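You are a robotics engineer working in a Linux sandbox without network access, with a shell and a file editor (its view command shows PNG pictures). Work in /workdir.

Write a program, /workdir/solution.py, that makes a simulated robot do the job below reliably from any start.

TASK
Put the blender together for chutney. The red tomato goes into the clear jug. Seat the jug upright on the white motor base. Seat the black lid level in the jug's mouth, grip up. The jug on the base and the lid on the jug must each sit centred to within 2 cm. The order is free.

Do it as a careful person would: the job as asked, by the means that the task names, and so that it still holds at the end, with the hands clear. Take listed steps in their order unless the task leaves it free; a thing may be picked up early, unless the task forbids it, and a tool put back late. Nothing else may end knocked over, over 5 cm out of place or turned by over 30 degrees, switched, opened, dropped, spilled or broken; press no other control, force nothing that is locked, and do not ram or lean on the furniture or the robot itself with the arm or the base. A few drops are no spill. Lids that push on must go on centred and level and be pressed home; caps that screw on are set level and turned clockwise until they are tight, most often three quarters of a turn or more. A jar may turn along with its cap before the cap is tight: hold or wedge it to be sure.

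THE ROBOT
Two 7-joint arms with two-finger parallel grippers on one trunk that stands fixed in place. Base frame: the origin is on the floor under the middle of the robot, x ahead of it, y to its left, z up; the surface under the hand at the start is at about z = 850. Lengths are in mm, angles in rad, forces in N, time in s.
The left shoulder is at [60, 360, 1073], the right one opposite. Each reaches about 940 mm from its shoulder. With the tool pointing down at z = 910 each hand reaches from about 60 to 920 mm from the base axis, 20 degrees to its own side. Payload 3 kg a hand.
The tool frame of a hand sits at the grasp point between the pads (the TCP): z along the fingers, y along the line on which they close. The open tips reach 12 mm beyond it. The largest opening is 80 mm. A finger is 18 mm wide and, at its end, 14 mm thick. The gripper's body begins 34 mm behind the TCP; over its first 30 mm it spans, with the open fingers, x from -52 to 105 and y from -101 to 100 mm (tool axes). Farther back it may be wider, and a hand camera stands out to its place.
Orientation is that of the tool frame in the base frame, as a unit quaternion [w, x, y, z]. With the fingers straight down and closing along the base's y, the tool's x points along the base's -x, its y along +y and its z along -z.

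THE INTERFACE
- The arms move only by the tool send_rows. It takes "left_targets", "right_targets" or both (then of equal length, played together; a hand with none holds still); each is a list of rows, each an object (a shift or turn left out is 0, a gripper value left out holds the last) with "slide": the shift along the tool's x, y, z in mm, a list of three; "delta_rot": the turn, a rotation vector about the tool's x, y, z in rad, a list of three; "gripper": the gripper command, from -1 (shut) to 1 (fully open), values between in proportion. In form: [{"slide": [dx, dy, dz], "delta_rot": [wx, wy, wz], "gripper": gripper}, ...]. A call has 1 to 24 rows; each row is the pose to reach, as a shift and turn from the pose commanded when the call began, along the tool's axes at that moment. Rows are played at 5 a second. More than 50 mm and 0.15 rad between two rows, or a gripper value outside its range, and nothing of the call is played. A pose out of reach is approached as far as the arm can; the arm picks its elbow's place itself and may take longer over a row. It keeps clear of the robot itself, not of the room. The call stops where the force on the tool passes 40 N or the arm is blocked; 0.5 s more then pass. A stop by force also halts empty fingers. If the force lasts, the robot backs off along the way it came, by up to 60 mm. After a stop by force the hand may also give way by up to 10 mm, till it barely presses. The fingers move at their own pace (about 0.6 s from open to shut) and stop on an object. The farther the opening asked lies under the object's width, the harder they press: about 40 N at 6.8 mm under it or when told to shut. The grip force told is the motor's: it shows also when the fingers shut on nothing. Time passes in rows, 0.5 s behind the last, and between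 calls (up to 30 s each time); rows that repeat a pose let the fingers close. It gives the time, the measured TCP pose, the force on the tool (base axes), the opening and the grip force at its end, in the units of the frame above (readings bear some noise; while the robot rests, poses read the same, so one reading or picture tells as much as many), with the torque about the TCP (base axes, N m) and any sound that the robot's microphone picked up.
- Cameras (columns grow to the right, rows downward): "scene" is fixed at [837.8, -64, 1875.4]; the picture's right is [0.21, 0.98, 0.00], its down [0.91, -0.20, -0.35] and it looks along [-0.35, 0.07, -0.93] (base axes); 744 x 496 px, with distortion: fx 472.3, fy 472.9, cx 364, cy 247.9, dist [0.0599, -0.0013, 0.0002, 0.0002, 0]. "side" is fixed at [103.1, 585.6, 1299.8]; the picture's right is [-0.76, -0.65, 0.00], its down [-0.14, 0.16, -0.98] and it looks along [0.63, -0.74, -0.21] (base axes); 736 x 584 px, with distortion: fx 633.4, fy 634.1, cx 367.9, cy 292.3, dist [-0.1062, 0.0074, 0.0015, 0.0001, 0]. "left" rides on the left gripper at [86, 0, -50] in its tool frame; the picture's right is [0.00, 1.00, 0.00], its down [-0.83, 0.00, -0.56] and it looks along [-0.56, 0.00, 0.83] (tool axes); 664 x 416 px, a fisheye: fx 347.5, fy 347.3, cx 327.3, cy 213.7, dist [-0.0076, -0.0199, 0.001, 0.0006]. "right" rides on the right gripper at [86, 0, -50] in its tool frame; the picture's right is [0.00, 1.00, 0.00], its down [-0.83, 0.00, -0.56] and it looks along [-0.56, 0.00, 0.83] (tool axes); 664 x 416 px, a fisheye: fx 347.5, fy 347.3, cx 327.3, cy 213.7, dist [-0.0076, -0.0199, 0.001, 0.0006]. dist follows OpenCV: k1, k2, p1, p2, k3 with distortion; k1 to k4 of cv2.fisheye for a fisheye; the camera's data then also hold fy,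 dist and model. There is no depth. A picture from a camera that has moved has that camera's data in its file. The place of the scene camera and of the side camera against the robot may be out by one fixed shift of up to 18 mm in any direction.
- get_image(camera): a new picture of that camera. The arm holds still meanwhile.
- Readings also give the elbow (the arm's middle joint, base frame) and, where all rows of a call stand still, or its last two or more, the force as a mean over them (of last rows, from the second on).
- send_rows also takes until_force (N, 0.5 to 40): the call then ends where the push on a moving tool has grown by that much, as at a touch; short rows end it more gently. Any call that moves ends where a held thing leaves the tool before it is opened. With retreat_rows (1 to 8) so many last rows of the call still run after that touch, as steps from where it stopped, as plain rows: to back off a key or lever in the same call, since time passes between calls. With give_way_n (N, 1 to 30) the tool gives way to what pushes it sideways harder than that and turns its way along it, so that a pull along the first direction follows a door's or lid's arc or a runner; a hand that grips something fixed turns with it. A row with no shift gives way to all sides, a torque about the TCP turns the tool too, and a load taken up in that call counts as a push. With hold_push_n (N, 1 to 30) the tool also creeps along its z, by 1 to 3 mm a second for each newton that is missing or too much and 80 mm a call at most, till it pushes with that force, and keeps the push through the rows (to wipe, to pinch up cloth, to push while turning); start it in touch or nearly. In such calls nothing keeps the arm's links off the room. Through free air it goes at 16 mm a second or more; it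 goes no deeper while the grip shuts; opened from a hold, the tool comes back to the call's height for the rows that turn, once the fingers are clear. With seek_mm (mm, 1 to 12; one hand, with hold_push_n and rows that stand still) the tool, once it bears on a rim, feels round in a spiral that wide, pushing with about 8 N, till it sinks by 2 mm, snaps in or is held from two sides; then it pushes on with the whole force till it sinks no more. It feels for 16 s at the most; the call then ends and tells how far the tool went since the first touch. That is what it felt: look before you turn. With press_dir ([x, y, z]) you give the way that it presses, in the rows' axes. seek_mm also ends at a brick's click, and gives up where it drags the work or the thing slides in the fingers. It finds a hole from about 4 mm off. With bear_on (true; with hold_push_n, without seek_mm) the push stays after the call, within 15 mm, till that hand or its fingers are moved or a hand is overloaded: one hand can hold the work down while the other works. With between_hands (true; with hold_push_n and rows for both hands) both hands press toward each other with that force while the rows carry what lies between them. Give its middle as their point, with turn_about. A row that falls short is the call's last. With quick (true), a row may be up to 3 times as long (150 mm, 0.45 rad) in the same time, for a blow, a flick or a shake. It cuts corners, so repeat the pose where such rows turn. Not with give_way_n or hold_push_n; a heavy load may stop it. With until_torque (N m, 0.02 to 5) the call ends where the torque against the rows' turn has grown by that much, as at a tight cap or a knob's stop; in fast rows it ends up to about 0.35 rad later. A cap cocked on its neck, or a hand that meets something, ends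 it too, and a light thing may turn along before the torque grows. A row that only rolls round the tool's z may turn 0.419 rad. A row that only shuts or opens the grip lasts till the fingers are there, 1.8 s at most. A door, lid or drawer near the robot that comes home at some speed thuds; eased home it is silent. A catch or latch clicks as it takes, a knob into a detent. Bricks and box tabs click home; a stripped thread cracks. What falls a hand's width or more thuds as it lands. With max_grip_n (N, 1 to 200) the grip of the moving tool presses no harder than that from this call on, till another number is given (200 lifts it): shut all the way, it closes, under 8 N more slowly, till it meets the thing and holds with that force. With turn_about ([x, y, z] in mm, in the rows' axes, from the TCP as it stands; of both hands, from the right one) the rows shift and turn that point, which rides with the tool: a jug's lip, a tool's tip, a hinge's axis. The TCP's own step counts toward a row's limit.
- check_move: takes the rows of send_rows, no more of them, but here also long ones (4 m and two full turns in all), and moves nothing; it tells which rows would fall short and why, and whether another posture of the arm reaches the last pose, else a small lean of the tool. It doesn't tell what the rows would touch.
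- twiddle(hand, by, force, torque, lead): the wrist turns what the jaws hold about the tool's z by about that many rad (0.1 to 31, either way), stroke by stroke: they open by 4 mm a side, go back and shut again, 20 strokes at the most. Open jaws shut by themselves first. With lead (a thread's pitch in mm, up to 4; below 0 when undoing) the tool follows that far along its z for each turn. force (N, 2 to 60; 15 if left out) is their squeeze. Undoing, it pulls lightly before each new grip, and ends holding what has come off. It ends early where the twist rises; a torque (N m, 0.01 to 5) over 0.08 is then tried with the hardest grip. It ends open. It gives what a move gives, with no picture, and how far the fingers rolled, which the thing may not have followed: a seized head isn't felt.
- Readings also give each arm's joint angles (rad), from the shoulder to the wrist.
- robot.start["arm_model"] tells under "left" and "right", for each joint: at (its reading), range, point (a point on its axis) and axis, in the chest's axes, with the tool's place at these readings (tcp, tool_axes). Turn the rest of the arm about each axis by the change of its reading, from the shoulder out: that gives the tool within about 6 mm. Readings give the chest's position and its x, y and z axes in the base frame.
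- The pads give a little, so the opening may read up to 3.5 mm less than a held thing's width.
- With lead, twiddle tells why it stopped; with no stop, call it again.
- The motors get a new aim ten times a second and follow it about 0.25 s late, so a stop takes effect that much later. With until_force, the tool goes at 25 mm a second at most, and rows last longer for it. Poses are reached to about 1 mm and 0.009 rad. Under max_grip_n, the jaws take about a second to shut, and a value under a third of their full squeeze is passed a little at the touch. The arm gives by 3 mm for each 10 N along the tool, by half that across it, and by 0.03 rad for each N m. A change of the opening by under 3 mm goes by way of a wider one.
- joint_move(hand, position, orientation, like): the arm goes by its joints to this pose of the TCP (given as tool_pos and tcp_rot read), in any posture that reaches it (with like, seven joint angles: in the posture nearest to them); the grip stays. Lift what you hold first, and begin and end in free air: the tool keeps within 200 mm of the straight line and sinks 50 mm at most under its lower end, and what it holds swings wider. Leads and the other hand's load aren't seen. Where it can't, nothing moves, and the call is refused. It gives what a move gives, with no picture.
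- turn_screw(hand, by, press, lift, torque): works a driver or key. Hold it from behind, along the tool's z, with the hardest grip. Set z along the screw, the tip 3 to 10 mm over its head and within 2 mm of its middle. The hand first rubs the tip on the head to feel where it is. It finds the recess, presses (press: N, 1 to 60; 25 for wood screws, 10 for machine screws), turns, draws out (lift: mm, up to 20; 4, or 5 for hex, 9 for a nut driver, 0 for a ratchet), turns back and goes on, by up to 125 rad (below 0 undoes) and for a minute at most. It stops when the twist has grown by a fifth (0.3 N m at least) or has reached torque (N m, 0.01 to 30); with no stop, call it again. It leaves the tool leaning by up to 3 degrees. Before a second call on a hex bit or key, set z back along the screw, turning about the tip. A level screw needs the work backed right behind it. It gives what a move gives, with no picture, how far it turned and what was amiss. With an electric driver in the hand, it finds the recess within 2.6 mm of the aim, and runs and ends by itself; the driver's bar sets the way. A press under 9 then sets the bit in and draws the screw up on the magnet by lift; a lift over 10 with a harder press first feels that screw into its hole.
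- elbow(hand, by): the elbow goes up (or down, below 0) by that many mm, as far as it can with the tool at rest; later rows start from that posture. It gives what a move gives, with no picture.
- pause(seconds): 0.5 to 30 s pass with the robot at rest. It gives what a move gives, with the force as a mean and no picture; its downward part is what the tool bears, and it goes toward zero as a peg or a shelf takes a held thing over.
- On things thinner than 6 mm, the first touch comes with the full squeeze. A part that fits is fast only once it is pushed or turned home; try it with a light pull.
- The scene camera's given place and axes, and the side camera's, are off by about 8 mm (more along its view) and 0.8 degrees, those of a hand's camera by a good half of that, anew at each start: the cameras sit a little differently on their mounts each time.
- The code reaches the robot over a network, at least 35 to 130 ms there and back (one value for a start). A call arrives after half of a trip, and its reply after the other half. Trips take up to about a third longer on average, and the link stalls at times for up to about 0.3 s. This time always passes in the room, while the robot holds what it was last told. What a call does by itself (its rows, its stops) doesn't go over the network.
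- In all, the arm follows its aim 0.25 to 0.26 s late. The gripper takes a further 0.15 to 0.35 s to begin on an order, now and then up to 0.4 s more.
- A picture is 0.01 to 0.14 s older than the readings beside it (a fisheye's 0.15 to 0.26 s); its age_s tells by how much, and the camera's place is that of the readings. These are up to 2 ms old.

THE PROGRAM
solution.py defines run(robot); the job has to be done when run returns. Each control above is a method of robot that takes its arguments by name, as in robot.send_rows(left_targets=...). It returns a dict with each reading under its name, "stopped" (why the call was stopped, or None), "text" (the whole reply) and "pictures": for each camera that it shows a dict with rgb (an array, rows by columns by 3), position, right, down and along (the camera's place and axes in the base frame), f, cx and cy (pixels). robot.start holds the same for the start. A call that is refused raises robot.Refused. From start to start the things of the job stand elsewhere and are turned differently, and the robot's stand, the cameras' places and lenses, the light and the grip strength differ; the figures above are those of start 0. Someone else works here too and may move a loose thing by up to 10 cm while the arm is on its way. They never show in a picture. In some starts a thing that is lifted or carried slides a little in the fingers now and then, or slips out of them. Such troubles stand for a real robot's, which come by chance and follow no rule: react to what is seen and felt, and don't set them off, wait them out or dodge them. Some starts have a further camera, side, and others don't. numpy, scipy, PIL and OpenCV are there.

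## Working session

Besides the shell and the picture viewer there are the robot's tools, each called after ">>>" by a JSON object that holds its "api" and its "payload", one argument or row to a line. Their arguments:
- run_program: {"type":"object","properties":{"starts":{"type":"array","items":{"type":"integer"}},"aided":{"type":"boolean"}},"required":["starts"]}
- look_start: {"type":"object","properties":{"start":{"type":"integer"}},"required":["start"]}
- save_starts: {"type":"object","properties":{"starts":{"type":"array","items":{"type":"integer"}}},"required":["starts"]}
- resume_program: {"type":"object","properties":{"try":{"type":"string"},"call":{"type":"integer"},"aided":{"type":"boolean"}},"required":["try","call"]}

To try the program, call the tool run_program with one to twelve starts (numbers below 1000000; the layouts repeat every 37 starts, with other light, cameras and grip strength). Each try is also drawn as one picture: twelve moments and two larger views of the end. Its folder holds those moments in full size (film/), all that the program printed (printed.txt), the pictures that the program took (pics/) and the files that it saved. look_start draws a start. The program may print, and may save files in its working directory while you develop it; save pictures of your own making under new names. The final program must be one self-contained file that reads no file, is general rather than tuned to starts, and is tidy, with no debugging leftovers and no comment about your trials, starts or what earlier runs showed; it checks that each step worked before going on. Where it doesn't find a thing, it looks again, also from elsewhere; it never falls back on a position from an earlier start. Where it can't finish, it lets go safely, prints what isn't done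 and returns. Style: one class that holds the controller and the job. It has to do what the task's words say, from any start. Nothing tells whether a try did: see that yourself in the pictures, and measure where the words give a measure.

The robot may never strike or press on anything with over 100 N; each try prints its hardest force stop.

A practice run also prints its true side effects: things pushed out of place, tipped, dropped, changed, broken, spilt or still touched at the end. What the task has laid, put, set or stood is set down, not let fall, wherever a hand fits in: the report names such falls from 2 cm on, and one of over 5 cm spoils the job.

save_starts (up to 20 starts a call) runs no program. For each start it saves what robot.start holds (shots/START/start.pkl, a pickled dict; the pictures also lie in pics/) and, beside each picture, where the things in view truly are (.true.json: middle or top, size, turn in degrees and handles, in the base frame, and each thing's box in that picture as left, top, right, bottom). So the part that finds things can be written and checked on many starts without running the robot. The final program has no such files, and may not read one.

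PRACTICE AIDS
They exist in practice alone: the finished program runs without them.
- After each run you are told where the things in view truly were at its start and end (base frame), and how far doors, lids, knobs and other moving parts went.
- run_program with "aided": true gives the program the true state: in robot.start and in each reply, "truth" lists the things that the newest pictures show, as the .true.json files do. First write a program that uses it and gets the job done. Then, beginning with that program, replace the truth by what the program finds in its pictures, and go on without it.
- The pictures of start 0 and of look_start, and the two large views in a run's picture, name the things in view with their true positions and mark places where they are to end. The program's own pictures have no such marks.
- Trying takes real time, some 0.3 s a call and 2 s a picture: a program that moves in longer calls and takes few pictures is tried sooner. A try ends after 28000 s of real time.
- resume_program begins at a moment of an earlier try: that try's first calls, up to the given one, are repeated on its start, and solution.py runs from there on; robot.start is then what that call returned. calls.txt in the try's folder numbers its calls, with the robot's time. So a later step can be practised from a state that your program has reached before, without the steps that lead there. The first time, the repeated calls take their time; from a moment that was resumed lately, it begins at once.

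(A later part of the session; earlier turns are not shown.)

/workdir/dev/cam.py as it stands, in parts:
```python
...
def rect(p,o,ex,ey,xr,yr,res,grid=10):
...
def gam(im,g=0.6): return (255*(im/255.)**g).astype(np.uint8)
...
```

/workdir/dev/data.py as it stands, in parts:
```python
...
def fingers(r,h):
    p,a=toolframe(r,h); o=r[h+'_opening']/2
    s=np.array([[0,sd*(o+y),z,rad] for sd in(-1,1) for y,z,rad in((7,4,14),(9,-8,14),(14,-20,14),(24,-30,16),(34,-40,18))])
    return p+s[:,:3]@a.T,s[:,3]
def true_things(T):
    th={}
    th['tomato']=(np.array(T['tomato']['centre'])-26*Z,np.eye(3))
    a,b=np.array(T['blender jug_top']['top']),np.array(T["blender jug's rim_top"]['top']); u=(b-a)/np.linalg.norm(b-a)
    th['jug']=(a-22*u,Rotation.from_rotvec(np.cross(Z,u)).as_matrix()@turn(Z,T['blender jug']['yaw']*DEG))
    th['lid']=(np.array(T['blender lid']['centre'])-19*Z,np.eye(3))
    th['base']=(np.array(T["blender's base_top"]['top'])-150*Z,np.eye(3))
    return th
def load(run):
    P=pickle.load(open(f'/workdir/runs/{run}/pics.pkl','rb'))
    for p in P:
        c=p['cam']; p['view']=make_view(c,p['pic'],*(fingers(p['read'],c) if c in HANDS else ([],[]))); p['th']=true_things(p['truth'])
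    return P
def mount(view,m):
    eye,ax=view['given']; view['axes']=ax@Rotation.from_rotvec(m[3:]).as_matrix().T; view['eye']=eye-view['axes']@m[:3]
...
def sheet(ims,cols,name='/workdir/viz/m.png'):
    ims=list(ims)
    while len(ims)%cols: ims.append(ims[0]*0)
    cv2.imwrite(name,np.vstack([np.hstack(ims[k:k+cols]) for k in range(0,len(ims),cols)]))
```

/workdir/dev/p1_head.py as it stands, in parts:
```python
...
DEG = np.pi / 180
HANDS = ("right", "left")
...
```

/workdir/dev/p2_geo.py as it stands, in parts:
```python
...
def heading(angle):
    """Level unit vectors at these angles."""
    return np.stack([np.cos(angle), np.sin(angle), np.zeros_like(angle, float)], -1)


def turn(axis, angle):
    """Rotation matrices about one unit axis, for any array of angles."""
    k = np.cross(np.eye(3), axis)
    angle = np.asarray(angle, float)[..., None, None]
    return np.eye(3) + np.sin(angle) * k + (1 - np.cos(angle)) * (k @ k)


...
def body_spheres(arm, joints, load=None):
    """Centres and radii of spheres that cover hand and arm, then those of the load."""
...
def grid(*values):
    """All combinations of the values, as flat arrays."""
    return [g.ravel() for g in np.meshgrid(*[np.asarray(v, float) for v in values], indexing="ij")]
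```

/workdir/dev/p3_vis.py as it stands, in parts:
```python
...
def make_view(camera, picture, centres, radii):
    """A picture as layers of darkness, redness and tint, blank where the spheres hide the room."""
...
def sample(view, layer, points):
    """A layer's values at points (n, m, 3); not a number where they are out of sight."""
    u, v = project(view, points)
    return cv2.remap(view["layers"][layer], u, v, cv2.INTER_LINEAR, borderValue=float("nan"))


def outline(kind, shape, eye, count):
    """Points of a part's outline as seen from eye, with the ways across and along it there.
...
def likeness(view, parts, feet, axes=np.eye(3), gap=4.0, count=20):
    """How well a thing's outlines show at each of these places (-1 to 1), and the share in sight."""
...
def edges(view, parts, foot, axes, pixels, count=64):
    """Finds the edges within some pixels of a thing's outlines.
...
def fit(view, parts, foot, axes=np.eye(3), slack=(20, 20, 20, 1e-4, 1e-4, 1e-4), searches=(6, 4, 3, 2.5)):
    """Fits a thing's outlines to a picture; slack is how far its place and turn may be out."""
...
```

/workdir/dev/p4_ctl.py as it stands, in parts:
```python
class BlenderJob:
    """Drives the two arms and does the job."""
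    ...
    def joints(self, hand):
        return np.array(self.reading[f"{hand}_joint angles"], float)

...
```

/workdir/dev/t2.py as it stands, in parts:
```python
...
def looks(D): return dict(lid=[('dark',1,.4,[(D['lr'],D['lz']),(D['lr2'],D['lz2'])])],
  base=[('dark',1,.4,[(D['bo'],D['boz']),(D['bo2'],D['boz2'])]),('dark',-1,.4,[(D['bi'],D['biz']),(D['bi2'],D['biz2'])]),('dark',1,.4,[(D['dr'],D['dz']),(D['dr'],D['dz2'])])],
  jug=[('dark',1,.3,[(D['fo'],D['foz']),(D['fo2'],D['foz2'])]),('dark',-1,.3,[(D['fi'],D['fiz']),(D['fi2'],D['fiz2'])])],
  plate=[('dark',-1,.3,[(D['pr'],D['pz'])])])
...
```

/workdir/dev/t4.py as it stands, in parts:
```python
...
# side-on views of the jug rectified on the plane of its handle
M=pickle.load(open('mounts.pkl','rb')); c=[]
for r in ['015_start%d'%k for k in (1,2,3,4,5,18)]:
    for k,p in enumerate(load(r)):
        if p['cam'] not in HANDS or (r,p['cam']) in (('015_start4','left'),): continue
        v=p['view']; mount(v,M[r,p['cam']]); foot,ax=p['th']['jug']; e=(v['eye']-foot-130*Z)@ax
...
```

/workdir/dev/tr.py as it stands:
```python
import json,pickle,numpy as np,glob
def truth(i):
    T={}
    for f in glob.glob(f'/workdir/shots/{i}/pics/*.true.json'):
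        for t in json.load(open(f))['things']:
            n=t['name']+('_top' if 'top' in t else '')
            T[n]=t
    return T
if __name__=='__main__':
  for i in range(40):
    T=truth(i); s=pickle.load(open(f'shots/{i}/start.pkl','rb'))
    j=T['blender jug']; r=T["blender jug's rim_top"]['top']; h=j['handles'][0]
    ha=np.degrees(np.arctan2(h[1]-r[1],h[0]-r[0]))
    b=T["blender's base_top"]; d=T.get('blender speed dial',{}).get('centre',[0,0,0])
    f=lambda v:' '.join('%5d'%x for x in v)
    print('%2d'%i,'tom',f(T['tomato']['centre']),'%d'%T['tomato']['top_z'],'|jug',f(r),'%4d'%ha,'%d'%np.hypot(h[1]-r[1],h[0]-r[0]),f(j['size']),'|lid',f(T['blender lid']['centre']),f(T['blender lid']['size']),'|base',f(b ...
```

View /workdir/viz/m.png

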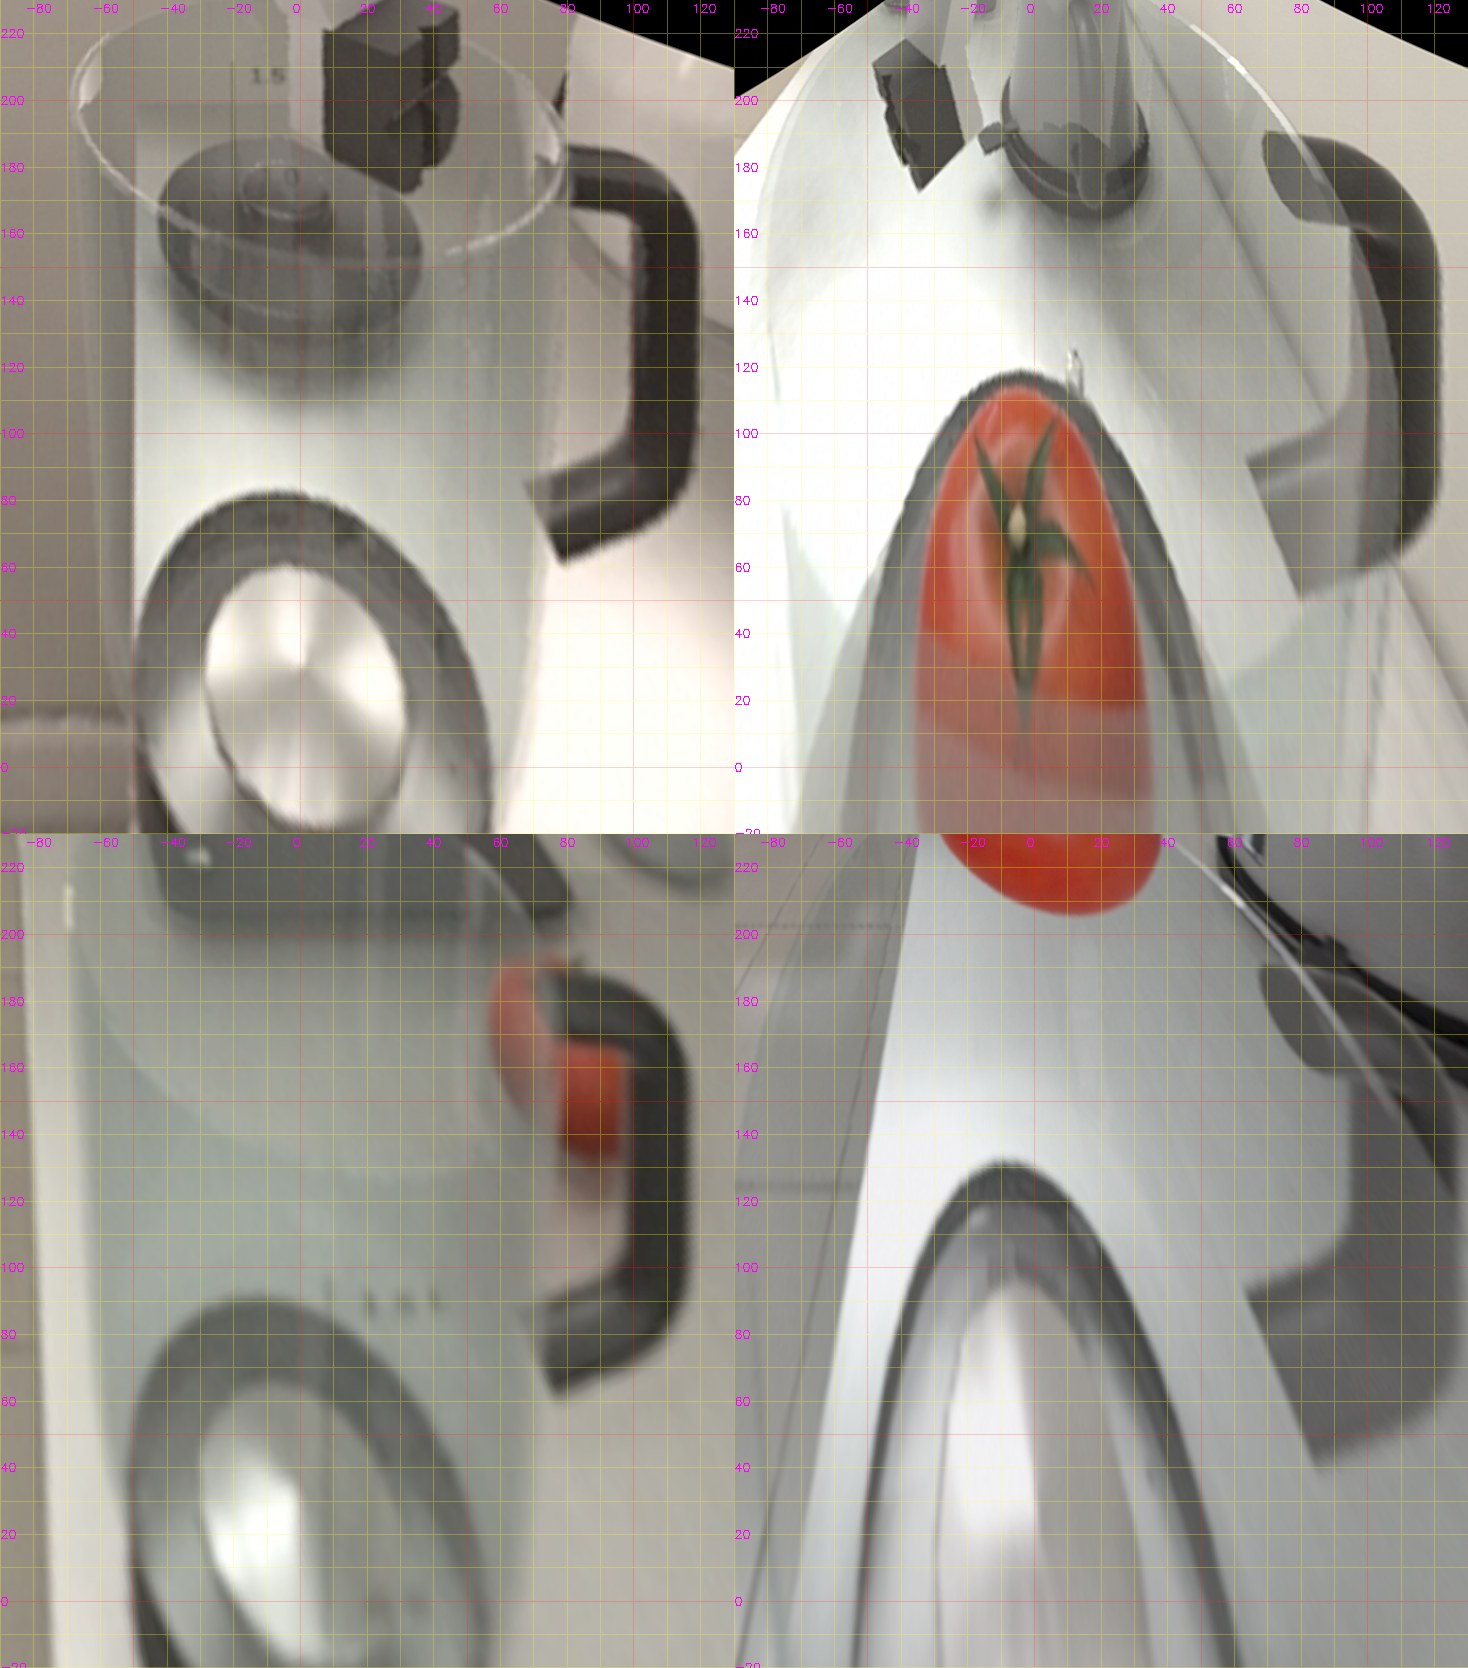

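```bash
cd /workdir/dev; cat > dims.py <<'EOF'
from data import *
runs=sys.argv[1:] or ['015_start%d'%k for k in (1,2,3,4,5,18)]
D=dict(lr=73.2,lz=20,lr2=73.4,lz2=12,bo=55,boz=156,bo2=55,boz2=148,bi=52.5,biz=156,bi2=46.2,biz2=148,dr=14.6,dz=148.3,fo=51.2,foz=27,fo2=51,foz2=0,fi=49,fiz=27,fi2=49,fiz2=0,pr=29,pz=26,
 rr=68,rz=203,gr=60,gz=30,w=8.5,h0r=76,h0z=74,h1r=100,h1z=83,h2r=107,h2z=97,h3r=107,h3z=130,h4r=107,h4z=160,h5r=100,h5z=174,h6r=82,h6z=177)
def parts(D): return dict(lid=[('dark',.4,'outside',[(D['lr'],D['lz']),(D['lr2'],D['lz2'])])],
  base=[('dark',.4,'outside',[(D['bo'],D['boz']),(D['bo2'],D['boz2'])]),('dark',.4,'inside',[(D['bi'],D['biz']),(D['bi2'],D['biz2'])]),('dark',.4,'outside',[(D['dr'],D['dz'])])],
  jug=[('dark',.25,'outside',[(D['fo'],D['foz']),(D['fo2'],D['foz2'])]),('tint',.02,'outside',[(D['rr'],D['rz']),(D['gr'],D['gz'])]),('dark',.25,'tube',[(D['h%dr'%k],D['h%dz'%k],D['w']) for k in range(7)]),
  ('dark',.25,'inside',[(D['fi'],D['fiz']),(D['fi2'],D['fiz2'])]),('dark',.25,'inside',[(D['pr'],D['pz'])])])
PP={r:load(r) for r in runs}
M=pickle.load(open('mounts.pkl','rb')); M['015_start4','left']=np.zeros(6)
keys=list(D); d0=np.array([D[k] for k in keys],float)
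from scipy.sparse import lil_matrix
for it in range(3):
    obs=[]; L=parts(D); groups={}
    for r in runs:
        for k,p in enumerate(PP[r]):
            if p['cam'] not in HANDS: continue
            v=p['view']; mount(v,M[r,p['cam']])
            for n in L:
                foot,ax=p['th'][n]; idx=list(range(len(L[n])))
                if n=='lid' and 852<foot[2]: continue
                if n=='base' and k>13: continue
                if n=='jug':
                    if k>22 or 'blender jug_top' not in p['fresh']: continue
                    idx=[0,1,2,4] if k<=6 else [0,1,2,3] if k<=13 else [1,2]
                if np.linalg.norm(foot-v['eye'])>650 or v['eye'][2]<foot[2]+(230 if n!='lid' else 60): continue
                f=fit(v,[L[n][j] for j in idx],foot,ax,slack=(1.5,1.5,1.5)+((.005,)*3 if n=='jug' else (1e-4,)*3),searches=(9,6,3,2.5) if it==0 else (4,3,2.5))
                if f['match']<(0.7 if n in('lid','base') else 0.3) or f['share']<0.5: continue
                g=groups.setdefault((r,n,tuple(foot.round(1))),len(groups))
                for j in idx:
                    pts,nrm,st,sc=edges(v,[L[n][j]],f['at'],f['axes'],7 if it==0 and n=='jug' else 3,48); ok=np.nan_to_num(st)>0.5
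                    obs.append((r,p['cam'],n,j,v,foot,ax,nrm@v['axes'],sc,ok,g))
    mk=list(M); nk=len(keys); nm=6*len(mk)
    def res(x):
        Lx=parts(dict(zip(keys,x[:nk]))); ms=dict(zip(mk,x[nk:nk+nm].reshape(-1,6))); gs=x[nk+nm:].reshape(-1,6); out=[]
        for r,c,n,j,v,foot,ax,nc,sc,ok,g in obs:
            m=ms[r,c]; eye,a=v['given']
            pts=outline(*Lx[n][j][2:],(v['eye']-foot)@ax,48)[0]@ax.T
            if n=='jug': pts=pts+np.cross(gs[g,3:]/100,pts)
            cc=(foot+gs[g,:3]+pts-eye)@a; cc=cc+np.cross(m[3:]/100,cc)+m[:3]
            out.append((np.sum(nc*cc,1)*sc)[ok])
        return np.concatenate(out+[(x[:nk]-d0)/3,x[nk:nk+nm]/np.tile([4,4,4,.6,.6,.6],len(mk)),(gs/[.3,.3,.3,.2,.2,.4]).ravel()])
    x0=np.r_[[D[k] for k in keys],np.concatenate([M[k]*[1,1,1,100,100,100] for k in mk]),np.zeros(6*len(groups))]
    n_=len(res(x0)); S=lil_matrix((n_,len(x0)),dtype=int); i=0
    for o in obs:
        c=o[9].sum(); S[i:i+c,:nk]=1; a=nk+6*mk.index((o[0],o[1])); S[i:i+c,a:a+6]=1; a=nk+nm+6*o[10]; S[i:i+c,a:a+6]=1; i+=c
    for k in range(len(x0)): S[i+k,k]=1
    def rob(x):
        e=res(x); e[:i]=np.sign(e[:i])*0.7*np.sqrt(np.log1p((e[:i]/0.7)**2))*0.5; return e
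    s=least_squares(rob,x0,jac_sparsity=S,max_nfev=12,x_scale='jac')
    D=dict(zip(keys,s.x[:nk])); M={k:m/[1,1,1,100,100,100] for k,m in zip(mk,s.x[nk:nk+nm].reshape(-1,6))}
    print(len(obs),{k:round(float(v),1) for k,v in D.items()})
e=res(s.x); i=0; R={}
for o in obs: c=o[9].sum(); R.setdefault((o[2],o[3]),[]).append(e[i:i+c]); i+=c
for k,v in R.items(): v=np.abs(np.concatenate(v)); print(k,len(v),np.median(v).round(2),np.percentile(v,85).round(2))
for k,m in M.items(): print(k,m[:3],m[3:]/DEG,sum(o[0]==k[0] and o[1]==k[1] for o in obs))
pickle.dump(M,open('mounts.pkl','wb'))
EOF
time python3 dims.py
```

```text
426 {'lr': 73.3, 'lz': 19.6, 'lr2': 73.4, 'lz2': 11.7, 'bo': 55.1, 'boz': 156.1, 'bo2': 55.1, 'boz2': 147.4, 'bi': 52.3, 'biz': 155.8, 'bi2': 46.2, 'biz2': 148.1, 'dr': 14.6, 'dz': 148.1, 'fo': 51.3, 'foz': 27.6, 'fo2': 51.6, 'foz2': -1.7, 'fi': 49.1, 'fiz': 25.5, 'fi2': 50.2, 'fiz2': 3.8, 'pr': 28.9, 'pz': 25.8, 'rr': 69.7, 'rz': 203.3, 'gr': 60.0, 'gz': 43.9, 'w': 8.6, 'h0r': 75.6, 'h0z': 74.8, 'h1r': 99.5, 'h1z': 85.4, 'h2r': 107.6, 'h2z': 98.7, 'h3r': 107.9, 'h3z': 130.0, 'h4r': 107.8, 'h4z': 161.1, 'h5r': 100.8, 'h5z': 174.2, 'h6r': 82.0, 'h6z': 177.5}
426 {'lr': 73.3, 'lz': 19.5, 'lr2': 73.4, 'lz2': 11.6, 'bo': 55.1, 'boz': 156.0, 'bo2': 55.1, 'boz2': 147.3, 'bi': 52.2, 'biz': 155.7, 'bi2': 46.2, 'biz2': 148.1, 'dr': 14.6, 'dz': 148.1, 'fo': 51.3, 'foz': 27.5, 'fo2': 51.5, 'foz2': -2.0, 'fi': 49.3, 'fiz': 26.6, 'fi2': 50.2, 'fiz2': 4.5, 'pr': 28.9, 'pz': 25.7, 'rr': 69.8, 'rz': 203.2, 'gr': 60.2, 'gz': 46.4, 'w': 8.6, 'h0r': 75.5, 'h0z': 74.7, 'h1r': 99.3, 'h1z': 85.2, 'h2r': 107.6, 'h2z': 98.7, 'h3r': 107.9, 'h3z': 130.0, 'h4r': 107.8, 'h4z': 161.3, 'h5r': 100.6, 'h5z': 174.2, 'h6r': 82.0, 'h6z': 177.3}
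426 {'lr': 73.3, 'lz': 19.5, 'lr2': 73.4, 'lz2': 11.6, 'bo': 55.1, 'boz': 156.0, 'bo2': 55.1, 'boz2': 147.4, 'bi': 52.2, 'biz': 155.7, 'bi2': 46.2, 'biz2': 148.1, 'dr': 14.6, 'dz': 148.1, 'fo': 51.3, 'foz': 27.5, 'fo2': 51.5, 'foz2': -2.0, 'fi': 49.3, 'fiz': 26.6, 'fi2': 50.2, 'fiz2': 4.5, 'pr': 28.9, 'pz': 25.7, 'rr': 69.8, 'rz': 203.2, 'gr': 60.3, 'gz': 46.6, 'w': 8.6, 'h0r': 75.5, 'h0z': 74.7, 'h1r': 99.3, 'h1z': 85.1, 'h2r': 107.6, 'h2z': 98.8, 'h3r': 107.9, 'h3z': 130.0, 'h4r': 107.8, 'h4z': 161.5, 'h5r': 100.4, 'h5z': 174.3, 'h6r': 82.0, 'h6z': 177.3}
('jug', 0) 2720 0.25 0.64
('jug', 1) 2971 0.55 1.53
('jug', 2) 3694 0.29 0.96
('jug', 4) 1158 0.31 0.72
('lid', 0) 3221 0.26 0.66
('base', 0) 484 0.21 0.5
('base', 1) 493 0.2 0.5
('base', 2) 550 0.16 0.44
('jug', 3) 1222 0.53 2.15
('015_start1', 'right') [ 3.93 -0.35  2.76] [ 0.2   0.15 -0.31] 43
('015_start1', 'left') [ 2.27 -0.17 -0.31] [ 0.17  0.44 -0.55] 25
('015_start2', 'right') [-1.35 -0.73  2.63] [ 0.04 -0.42  0.02] 51
('015_start2', 'left') [-1.65 -0.55  4.86] [ 0.18 -0.12 -0.23] 28
('015_start3', 'right') [ 2.98 -4.97 -4.57] [ 0.07 -0.18  0.04] 47
('015_start3', 'left') [-2.21  6.45 -1.48] [0.2  0.   0.36] 26
('015_start4', 'right') [ 5.03 -1.78  0.29] [ 0.09 -0.02  0.33] 47
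('015_start4', 'left') [ 2.48  0.31 -5.37] [0.06 0.27 0.01] 28
('015_start5', 'right') [2.06 2.74 2.31] [ 0.31 -0.56 -0.25] 48
('015_start5', 'left') [-2.97  8.76 -1.93] [-0.15  0.46  0.14] 25
('015_start18', 'right') [ 0.11  1.51 -4.4 ] [ 0.41  0.33 -0.33] 54
('015_start18', 'left') [-0.54 -2.54 -1.06] [ 0.2  -0.04 -0.01] 4
real	1m19.934s
user	1m24.240s
sys	0m0.794s
```

```bash
cd /workdir/dev; cat > t5.py <<'EOF'
from data import *
import cam
M=pickle.load(open('mounts.pkl','rb')); c=[]; names=set()
for r in ['015_start%d'%k for k in (1,2,3,4,5,18)]:
    P=load(r); T=P[-1]['truth']; names|=set(T)
    print(r,{k:{a:b for a,b in t.items() if a in('centre','yaw','handles','size','top')} for k,t in T.items() if k in('kettle','timer','kettle lid','timer dial','blender plug')})
    if 'kettle' not in T: continue
    k_=T['kettle']; a=k_['yaw']*DEG; foot=np.array(k_['handles'][0])-108*heading(a); foot[2]=850; ax=turn(Z,a)
    for k,p in enumerate(P):
        if p['cam'] not in HANDS: continue
        v=p['view']; mount(v,M[r,p['cam']]); e=(v['eye']-foot-130*Z)@ax
        pts=foot+np.array([[[120,0,60],[120,0,200],[-70,0,225],[-80,0,0],[80,0,0]]])@ax.T
        if np.isfinite(sample(v,'dark',pts)).all(): c.append((abs(e[1])/np.linalg.norm(e),np.linalg.norm(e),r,k,p,foot,ax))
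print(names)
c.sort(key=lambda a:-a[0]); ims=[]
for a in c[:2]+c[-1:]:
    print(a[:4]); p=a[4]; v=p['view']; foot,ax=a[5:]; pic=dict(p['pic'],position=v['eye'],right=v['axes'][:,0],down=v['axes'][:,1],along=v['axes'][:,2])
    ims.append(cam.gam(cam.rect(pic,foot,ax[:,0],ax[:,2],(-130,150),(-60,290),0.45),0.7)[...,::-1])
sheet(ims,3)
EOF
python3 t5.py
```

```text
015_start1 {'kettle lid': {'centre': [951.0, 135.0, 1065.0], 'handles': [[950.0, 151.0, 1088.0]]}, 'kettle': {'centre': [950.0, 107.0, 964.0], 'size': [219.0, 156.0, 196.0], 'yaw': -90.0, 'handles': [[950.0, 13.0, 979.0]]}, 'timer dial': {'centre': [920.0, 380.0, 898.0]}, 'blender plug': {'centre': [1088.0, -320.0, 1160.0], 'size': [36.0, 40.0, 43.0], 'yaw': -90.0}}
015_start2 {'blender plug': {'centre': [1038.0, -370.0, 1160.0], 'size': [36.0, 40.0, 43.0], 'yaw': -90.0}, 'kettle lid': {'centre': [901.0, 85.0, 1065.0], 'handles': [[900.0, 101.0, 1088.0]]}, 'kettle': {'centre': [900.0, 57.0, 964.0], 'size': [219.0, 156.0, 196.0], 'yaw': -90.0, 'handles': [[900.0, -37.0, 979.0]]}, 'timer dial': {'centre': [870.0, 330.0, 898.0]}}
015_start3 {'kettle lid': {'centre': [901.0, 135.0, 1065.0], 'handles': [[900.0, 151.0, 1088.0]]}, 'kettle': {'centre': [900.0, 107.0, 964.0], 'size': [219.0, 156.0, 196.0], 'yaw': -90.0, 'handles': [[900.0, 13.0, 979.0]]}, 'timer dial': {'centre': [870.0, 380.0, 898.0]}, 'blender plug': {'centre': [1038.0, -320.0, 1160.0], 'size': [36.0, 40.0, 43.0], 'yaw': -90.0}}
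015_start4 {'kettle lid': {'centre': [901.0, 135.0, 1065.0], 'handles': [[900.0, 151.0, 1088.0]]}, 'kettle': {'centre': [900.0, 107.0, 964.0], 'size': [219.0, 156.0, 196.0], 'yaw': -90.0, 'handles': [[900.0, 13.0, 979.0]]}, 'timer dial': {'centre': [870.0, 380.0, 898.0]}, 'blender plug': {'centre': [1038.0, -320.0, 1160.0], 'size': [36.0, 40.0, 43.0], 'yaw': -90.0}}
015_start5 {'kettle lid': {'centre': [951.0, 135.0, 1065.0], 'handles': [[950.0, 151.0, 1088.0]]}, 'kettle': {'centre': [950.0, 107.0, 964.0], 'size': [219.0, 156.0, 196.0], 'yaw': -90.0, 'handles': [[950.0, 13.0, 979.0]]}, 'timer dial': {'centre': [920.0, 380.0, 898.0]}, 'blender plug': {'centre': [1088.0, -320.0, 1160.0], 'size': [36.0, 40.0, 43.0], 'yaw': -90.0}}
015_start18 {'blender plug': {'centre': [543.0, -925.0, 1160.0], 'size': [36.0, 40.0, 43.0], 'yaw': -135.0}, 'kettle lid': {'centre': [767.0, -506.0, 1065.0], 'handles': [[779.0, -494.0, 1088.0]]}, 'kettle': {'centre': [747.0, -525.0, 964.0], 'size': [219.0, 156.0, 196.0], 'yaw': -135.0, 'handles': [[681.0, -592.0, 979.0]]}, 'timer dial': {'centre': [919.0, -311.0, 898.0]}}
{'kettle base', 'kettle base cord', 'kettle switch', 'blender speed dial', 'tomato', 'blender cord', 'timer dial', 'kitchen timer', 'kettle base plug', 'kitchen scale tare button', 'blender lid', 'blender', 'blender plug', 'kitchen scale', 'blender jug', 'blender drive', 'kettle', 'blender jug_top', 'kettle lid', "blender's base_top", "blender jug's rim_top"}
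(np.float64(0.8536005620153615), np.float64(739.2084227190911), '015_start18', 0)
(np.float64(0.7953760862327802), np.float64(744.063808094821), '015_start1', 0)
(np.float64(0.010390723344665702), np.float64(520.4469088948138), '015_start4', 14)
```

View /workdir/viz/m.png

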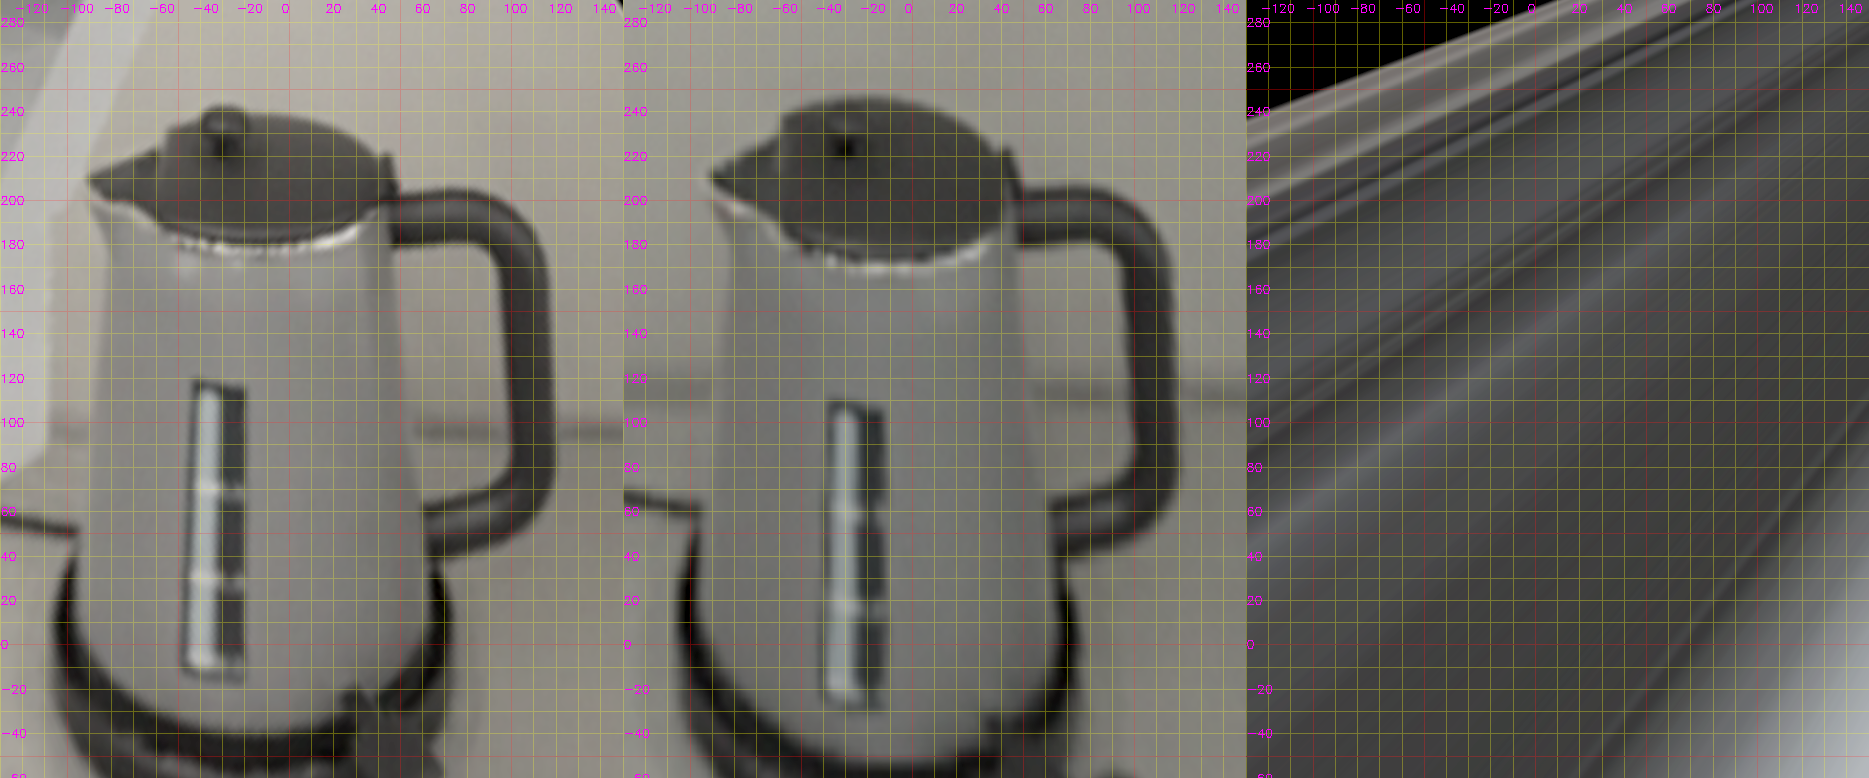

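```bash
cd /workdir/dev; cat > looks.py <<'EOF'

# The outlines by which each thing is known: (picture layer, contrast, kind, shape).
FOOT = ("dark", 0.25, "outside", [(51.3, 27.5), (51.3, 0)])
GLASS = ("tint", 0.025, "outside", [(69.8, 203.2), (60.3, 46)])
PLATE = ("dark", 0.25, "inside", [(28.9, 25.7)])
OUTLINES = {
    "tomato": [("red", 0.3, "outside", [(20, 47), (29, 36), (31.5, 26), (29, 15), (20, 5)])],
    "jug": [FOOT, GLASS, PLATE],
    "lid": [("dark", 0.5, "outside", [(73.3, 19.5), (73.3, 11.6)])],
    "base": [("dark", 0.5, "outside", [(55.1, 156), (55.1, 147.5)]), ("dark", 0.5, "outside", [(14.6, 148.1)]),
             ("dark", 0.5, "inside", [(52.2, 155.7), (46.2, 148.1)])],
    "kettle": [("dark", 0.4, "outside", [(57, 210)]), ("dark", 0.4, "outside", [(57, 210), (88, 14), (88, 0)])],
    "timer": [("red", 0.3, "outside", [(21, 55), (26, 50), (26, 42)])],
}
HANDLES = {
    "jug": ("dark", 0.25, "tube", [(r, z, 8.6) for r, z in (
        (75.5, 74.7), (99.3, 85.1), (107.6, 98.8), (107.9, 130), (107.8, 161.5), (100.4, 174.3), (82, 177.3))]),
    "kettle": ("dark", 0.4, "tube", [(r, z, 10.5) for r, z in (
        (85, 51), (115, 58), (124, 85), (121, 130), (119, 170), (100, 192), (70, 193))]),
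}
EOF
cat > shots.py <<'EOF'
from data import *
exec(open('/workdir/dev/looks.py').read()); exec(open('/workdir/dev/p4_ctl.py').read())
from tr import truth
class R: pass
IDS=list(range(54))+[55,64,71,73,108,145]
def shot(i):
    s=pickle.load(open(f'/workdir/shots/{i}/start.pkl','rb')); r=R(); r.start=s; j=BlenderJob(r); views=[]
    for c,pic in s['pictures'].items():
        C,Rr=[],[]
        for h in HANDS:
            if h!=c: a,b,_=body_spheres(j.arms[h],j.joints(h)[None]); C.append(a[0]); Rr.append(b)
            else: a,b=fingers(s,h); C.append(a); Rr.append(b)
        views.append(make_view(c,pic,np.concatenate(C),np.concatenate(Rr)))
    T=truth(i); th={k:v[0] for k,v in true_things(T).items()}
    for k in (i%37,i%37+37,i):
        if k in IDS:
            U=truth(k)
            if 'blender plug' in U:
                p=U['blender plug']; Rz=turn(Z,(p['yaw']+90)*DEG); c=np.array(p['centre'],float); c[2]=850
                th['kettle']=c+Rz@[-138,455,0]; th['timer']=c+Rz@[-168,700,0]
            elif 'kettle lid' in U and 'kettle' not in th: th['kettle']=np.array(U['kettle lid']['centre'])*[1,1,0]+850*Z
    return views,th,j
EOF
cat > t6.py <<'EOF'
from shots import *
import time,multiprocessing as mp
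xs,ys=np.arange(100,1150,6.),np.arange(-950,950,6.)
gx,gy=grid(xs,ys); feet=np.stack([gx,gy,gx*0+850],1)
ok=np.minimum(np.hypot(gx-60,gy-360),np.hypot(gx-60,gy+360))<1080
def work(i):
    views,th,j=shot(i); out={}
    for n in OUTLINES:
        for v in views:
            m=ok.copy(); m[m]=np.isfinite(sample(v,'dark',(feet[m]+OUTLINES[n][0][3][0][1]*Z)[None][:,:]).ravel()) if False else True
            s=np.zeros(len(feet),np.float32); sh=s.copy(); s[m],sh[m]=likeness(v,OUTLINES[n],feet[m],count=16)
            out[n,v['camera']]=(s.reshape(len(xs),-1).astype(np.float16),sh.reshape(len(xs),-1).astype(np.float16))
    pickle.dump((out,th),open(f'/tmp/maps{i}.pkl','wb'))
if __name__=='__main__':
    cv2.setNumThreads(1); t=time.time(); work(0); print(time.time()-t)
    with mp.Pool(2) as p: p.map(work,IDS[1:])
EOF
export OMP_NUM_THREADS=1 OPENBLAS_NUM_THREADS=1; time python3 t6.py
```

```text
3.412945508956909multiprocessing.pool.RemoteTraceback: 
"""
Traceback (most recent call last):
  File "/workdir/dev/t6.py", line 7, in work
    views,th,j=shot(i); out={}
               ~~~~^^^
  File "/workdir/dev/shots.py", line 14, in shot
    T=truth(i); th={k:v[0] for k,v in true_things(T).items()}
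                                      ~~~~~~~~~~~^^^
  File "/workdir/dev/data.py", line 16, in true_things
    th['base']=(np.array(T["blender's base_top"]['top'])-150*Z,np.eye(3))
                         ~^^^^^^^^^^^^^^^^^^^^^^
KeyError: "blender's base_top"
"""

The above exception was the direct cause of the following exception:

Traceback (most recent call last):
  File "/workdir/dev/t6.py", line 16, in <module>
    with mp.Pool(2) as p: p.map(work,IDS[1:])
                          ~~~~~^^^^^^^^^^^^^^
KeyError: "blender's base_top"

real	1m53.175s
user	3m18.562s
sys	0m0.447s
```

```bash
cd /workdir/dev; python3 - <<'EOF'
s=open('data.py').read()
s=s.replace("""    th['base']=(np.array(T["blender's base_top"]['top'])""","""    if "blender's base_top" in T: th['base']=(np.array(T["blender's base_top"]['top'])""")
open('data.py','w').write(s)
s=open('t6.py').read()
s=s.replace("p.map(work,IDS[1:])","p.map(work,[i for i in IDS if not __import__('os').path.exists(f'/tmp/maps{i}.pkl')])")
open('t6.py','w').write(s)
EOF
export OMP_NUM_THREADS=1 OPENBLAS_NUM_THREADS=1; python3 t6.py; cat > t7.py <<'EOF'
from shots import *
xs,ys=np.arange(100,1150,6.),np.arange(-950,950,6.)
gx,gy=np.meshgrid(xs,ys,indexing='ij')
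TOL=dict(left=12,right=12,scene=30,side=36)
ALL={i:pickle.load(open(f'/tmp/maps{i}.pkl','rb')) for i in IDS}
def dil(s,r): k=int(r/6); return cv2.dilate(s.astype(np.float32),cv2.getStructuringElement(cv2.MORPH_ELLIPSE,(2*k+1,2*k+1)))
if __name__=='__main__':
  for n in OUTLINES:
    print('==',n)
    for c in TOL:
        a=[]
        for i,(out,th) in ALL.items():
            if (n,c) not in out or n not in th or (n=='base' and i%37==34): continue
            s,sh=out[n,c]; d=np.hypot(gx-th[n][0],gy-th[n][1]); near=d<TOL[c]+8
            if sh[near].mean()>0.6: k=np.argmax(np.where(near,s,-1)); a.append((s.flat[k],s[d>70].max(),d.flat[k]))
        a=np.array(a,float).reshape(-1,3)
        if len(a): print(c,len(a),'true',np.percentile(a[:,0],[0,10,50]),'false',np.percentile(a[:,1],[50,90,100]),'dist',np.percentile(a[:,2],[50,100]))
    for pw in (1,2):
      m=[]
      for i,(out,th) in ALL.items():
        if n not in th or (n=='base' and i%37==34): continue
        tot=sum(np.maximum(dil(out[n,c][0],TOL[c]),0)**pw for c in TOL if (n,c) in out); d=np.hypot(gx-th[n][0],gy-th[n][1])
        m.append((tot[d<25].max()-tot[d>70].max(),i,tot[d<25].max()))
      m.sort(); print('fused',pw,[(i,round(float(x),2),round(float(t),2)) for x,i,t in m[:6]],'median',np.median([x[0] for x in m]).round(2))
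EOF
python3 t7.py
```

```text
3.460331439971924
== tomato
left 60 true [0.77 0.88 0.96] false [0.77 0.92 1.  ] dist [ 6.4 13.6]
right 60 true [0.42 0.59 0.76] false [0.52 0.58 0.69] dist [ 7.91 19.65]
scene 60 true [0.86 0.9  0.99] false [0.96 1.   1.  ] dist [15.73 33.62]
side 60 true [0.43 0.56 0.66] false [0.55 0.63 0.83] dist [21.32 43.74]
fused 1 [(26, 0.22, 2.93), (20, 0.25, 3.12), (28, 0.27, 3.22), (1, 0.34, 3.07), (21, 0.35, 3.29), (31, 0.38, 3.2)] median 1.12
fused 2 [(28, 0.27, 2.69), (26, 0.27, 2.28), (38, 0.32, 2.26), (20, 0.34, 2.56), (1, 0.49, 2.49), (21, 0.49, 2.81)] median 1.28
== jug
left 60 true [0.63 0.74 0.81] false [0.38 0.44 0.54] dist [ 6.36 17.03]
right 60 true [0.57 0.71 0.85] false [0.38 0.43 0.49] dist [ 5.39 15.52]
scene 59 true [0.23 0.27 0.51] false [0.34 0.39 0.45] dist [17.09 37.12]
side 60 true [0.57 0.63 0.71] false [0.39 0.47 0.53] dist [18.49 43.42]
fused 1 [(38, 1.2, 2.43), (145, 1.27, 2.62), (9, 1.28, 2.49), (49, 1.29, 2.44), (7, 1.31, 2.71), (31, 1.34, 2.66)] median 1.57
fused 2 [(49, 1.22, 1.68), (38, 1.26, 1.73), (145, 1.3, 1.77), (48, 1.34, 1.9), (9, 1.39, 1.76), (12, 1.39, 1.76)] median 1.68
== lid
left 58 true [0.58 0.79 0.9 ] false [0.8  0.95 0.98] dist [ 7.62 15.3 ]
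right 55 true [0.93 0.98 1.  ] false [0.81 0.98 1.  ] dist [ 5.   10.44]
scene 59 true [0.68 0.92 1.  ] false [0.68 0.75 0.82] dist [15.52 35.36]
side 60 true [0.25 0.37 0.47] false [0.44 0.84 0.94] dist [15.21 43.93]
fused 1 [(73, -0.42, 1.15), (64, 0.84, 2.43), (36, 1.31, 2.81), (145, 1.4, 3.02), (9, 1.44, 2.99), (55, 1.45, 3.0)] median 1.74
fused 2 [(73, -0.67, 0.53), (64, 0.63, 1.67), (18, 1.37, 2.35), (47, 1.41, 2.42), (36, 1.44, 2.22), (9, 1.48, 2.56)] median 2.01
== base
left 38 true [0.52 0.87 0.98] false [0.36 0.41 0.44] dist [ 9.67 19.8 ]
right 56 true [0.95 0.98 1.  ] false [0.32 0.35 0.42] dist [ 6.4  16.28]
scene 54 true [0.81 0.96 1.  ] false [0.34 0.4  0.54] dist [14.23 33.97]
side 56 true [0.1  0.26 0.9 ] false [0.36 0.73 0.97] dist [34.77 43.05]
fused 1 [(64, 0.9, 2.21), (18, 1.17, 2.19), (55, 1.34, 2.87), (17, 1.39, 2.95), (25, 1.39, 2.97), (15, 1.41, 2.89)] median 2.28
fused 2 [(64, 0.99, 1.97), (18, 1.17, 2.01), (25, 1.64, 2.47), (48, 1.68, 2.78), (55, 1.71, 2.75), (29, 1.72, 2.62)] median 2.72
== kettle
left 28 true [0.35 0.52 0.76] false [0.48 0.56 0.66] dist [10.37 19.1 ]
right 17 true [0.39 0.53 0.71] false [0.41 0.48 0.49] dist [ 7.81 19.42]
scene 22 true [0.53 0.55 0.72] false [0.58 0.71 0.78] dist [15.81 32.28]
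side 28 true [0.26 0.38 0.52] false [0.55 0.61 0.69] dist [25.36 43.68]
fused 1 [(12, 0.23, 1.6), (33, 0.63, 1.9), (53, 0.72, 2.06), (39, 0.82, 2.05), (145, 0.95, 2.21), (45, 1.02, 2.22)] median 1.19
fused 2 [(12, 0.46, 1.03), (33, 0.49, 1.06), (39, 0.66, 1.2), (7, 0.76, 1.52), (46, 0.76, 1.26), (145, 0.76, 1.24)] median 1.03
== timer
left 6 true [0.69 0.72 0.96] false [0.56 0.63 0.65] dist [ 4.47 14.56]
right 7 true [0.38 0.5  0.92] false [0.55 0.63 0.68] dist [ 8.94 17.89]
scene 3 true [0.67 0.69 0.78] false [0.53 0.68 0.71] dist [14.56 35.61]
side 4 true [0.25 0.26 0.53] false [0.63 0.69 0.7 ] dist [30.48 43.08]
fused 1 [(55, -0.1, 2.09), (12, -0.03, 1.89), (49, -0.02, 2.0), (18, 0.85, 2.89), (145, 1.13, 3.31), (39, 1.26, 3.49)] median 0.85
fused 2 [(55, 0.3, 1.53), (49, 0.35, 1.41), (12, 0.47, 1.41), (145, 1.57, 2.78), (18, 1.72, 2.79), (39, 1.81, 3.07)] median 1.57
```

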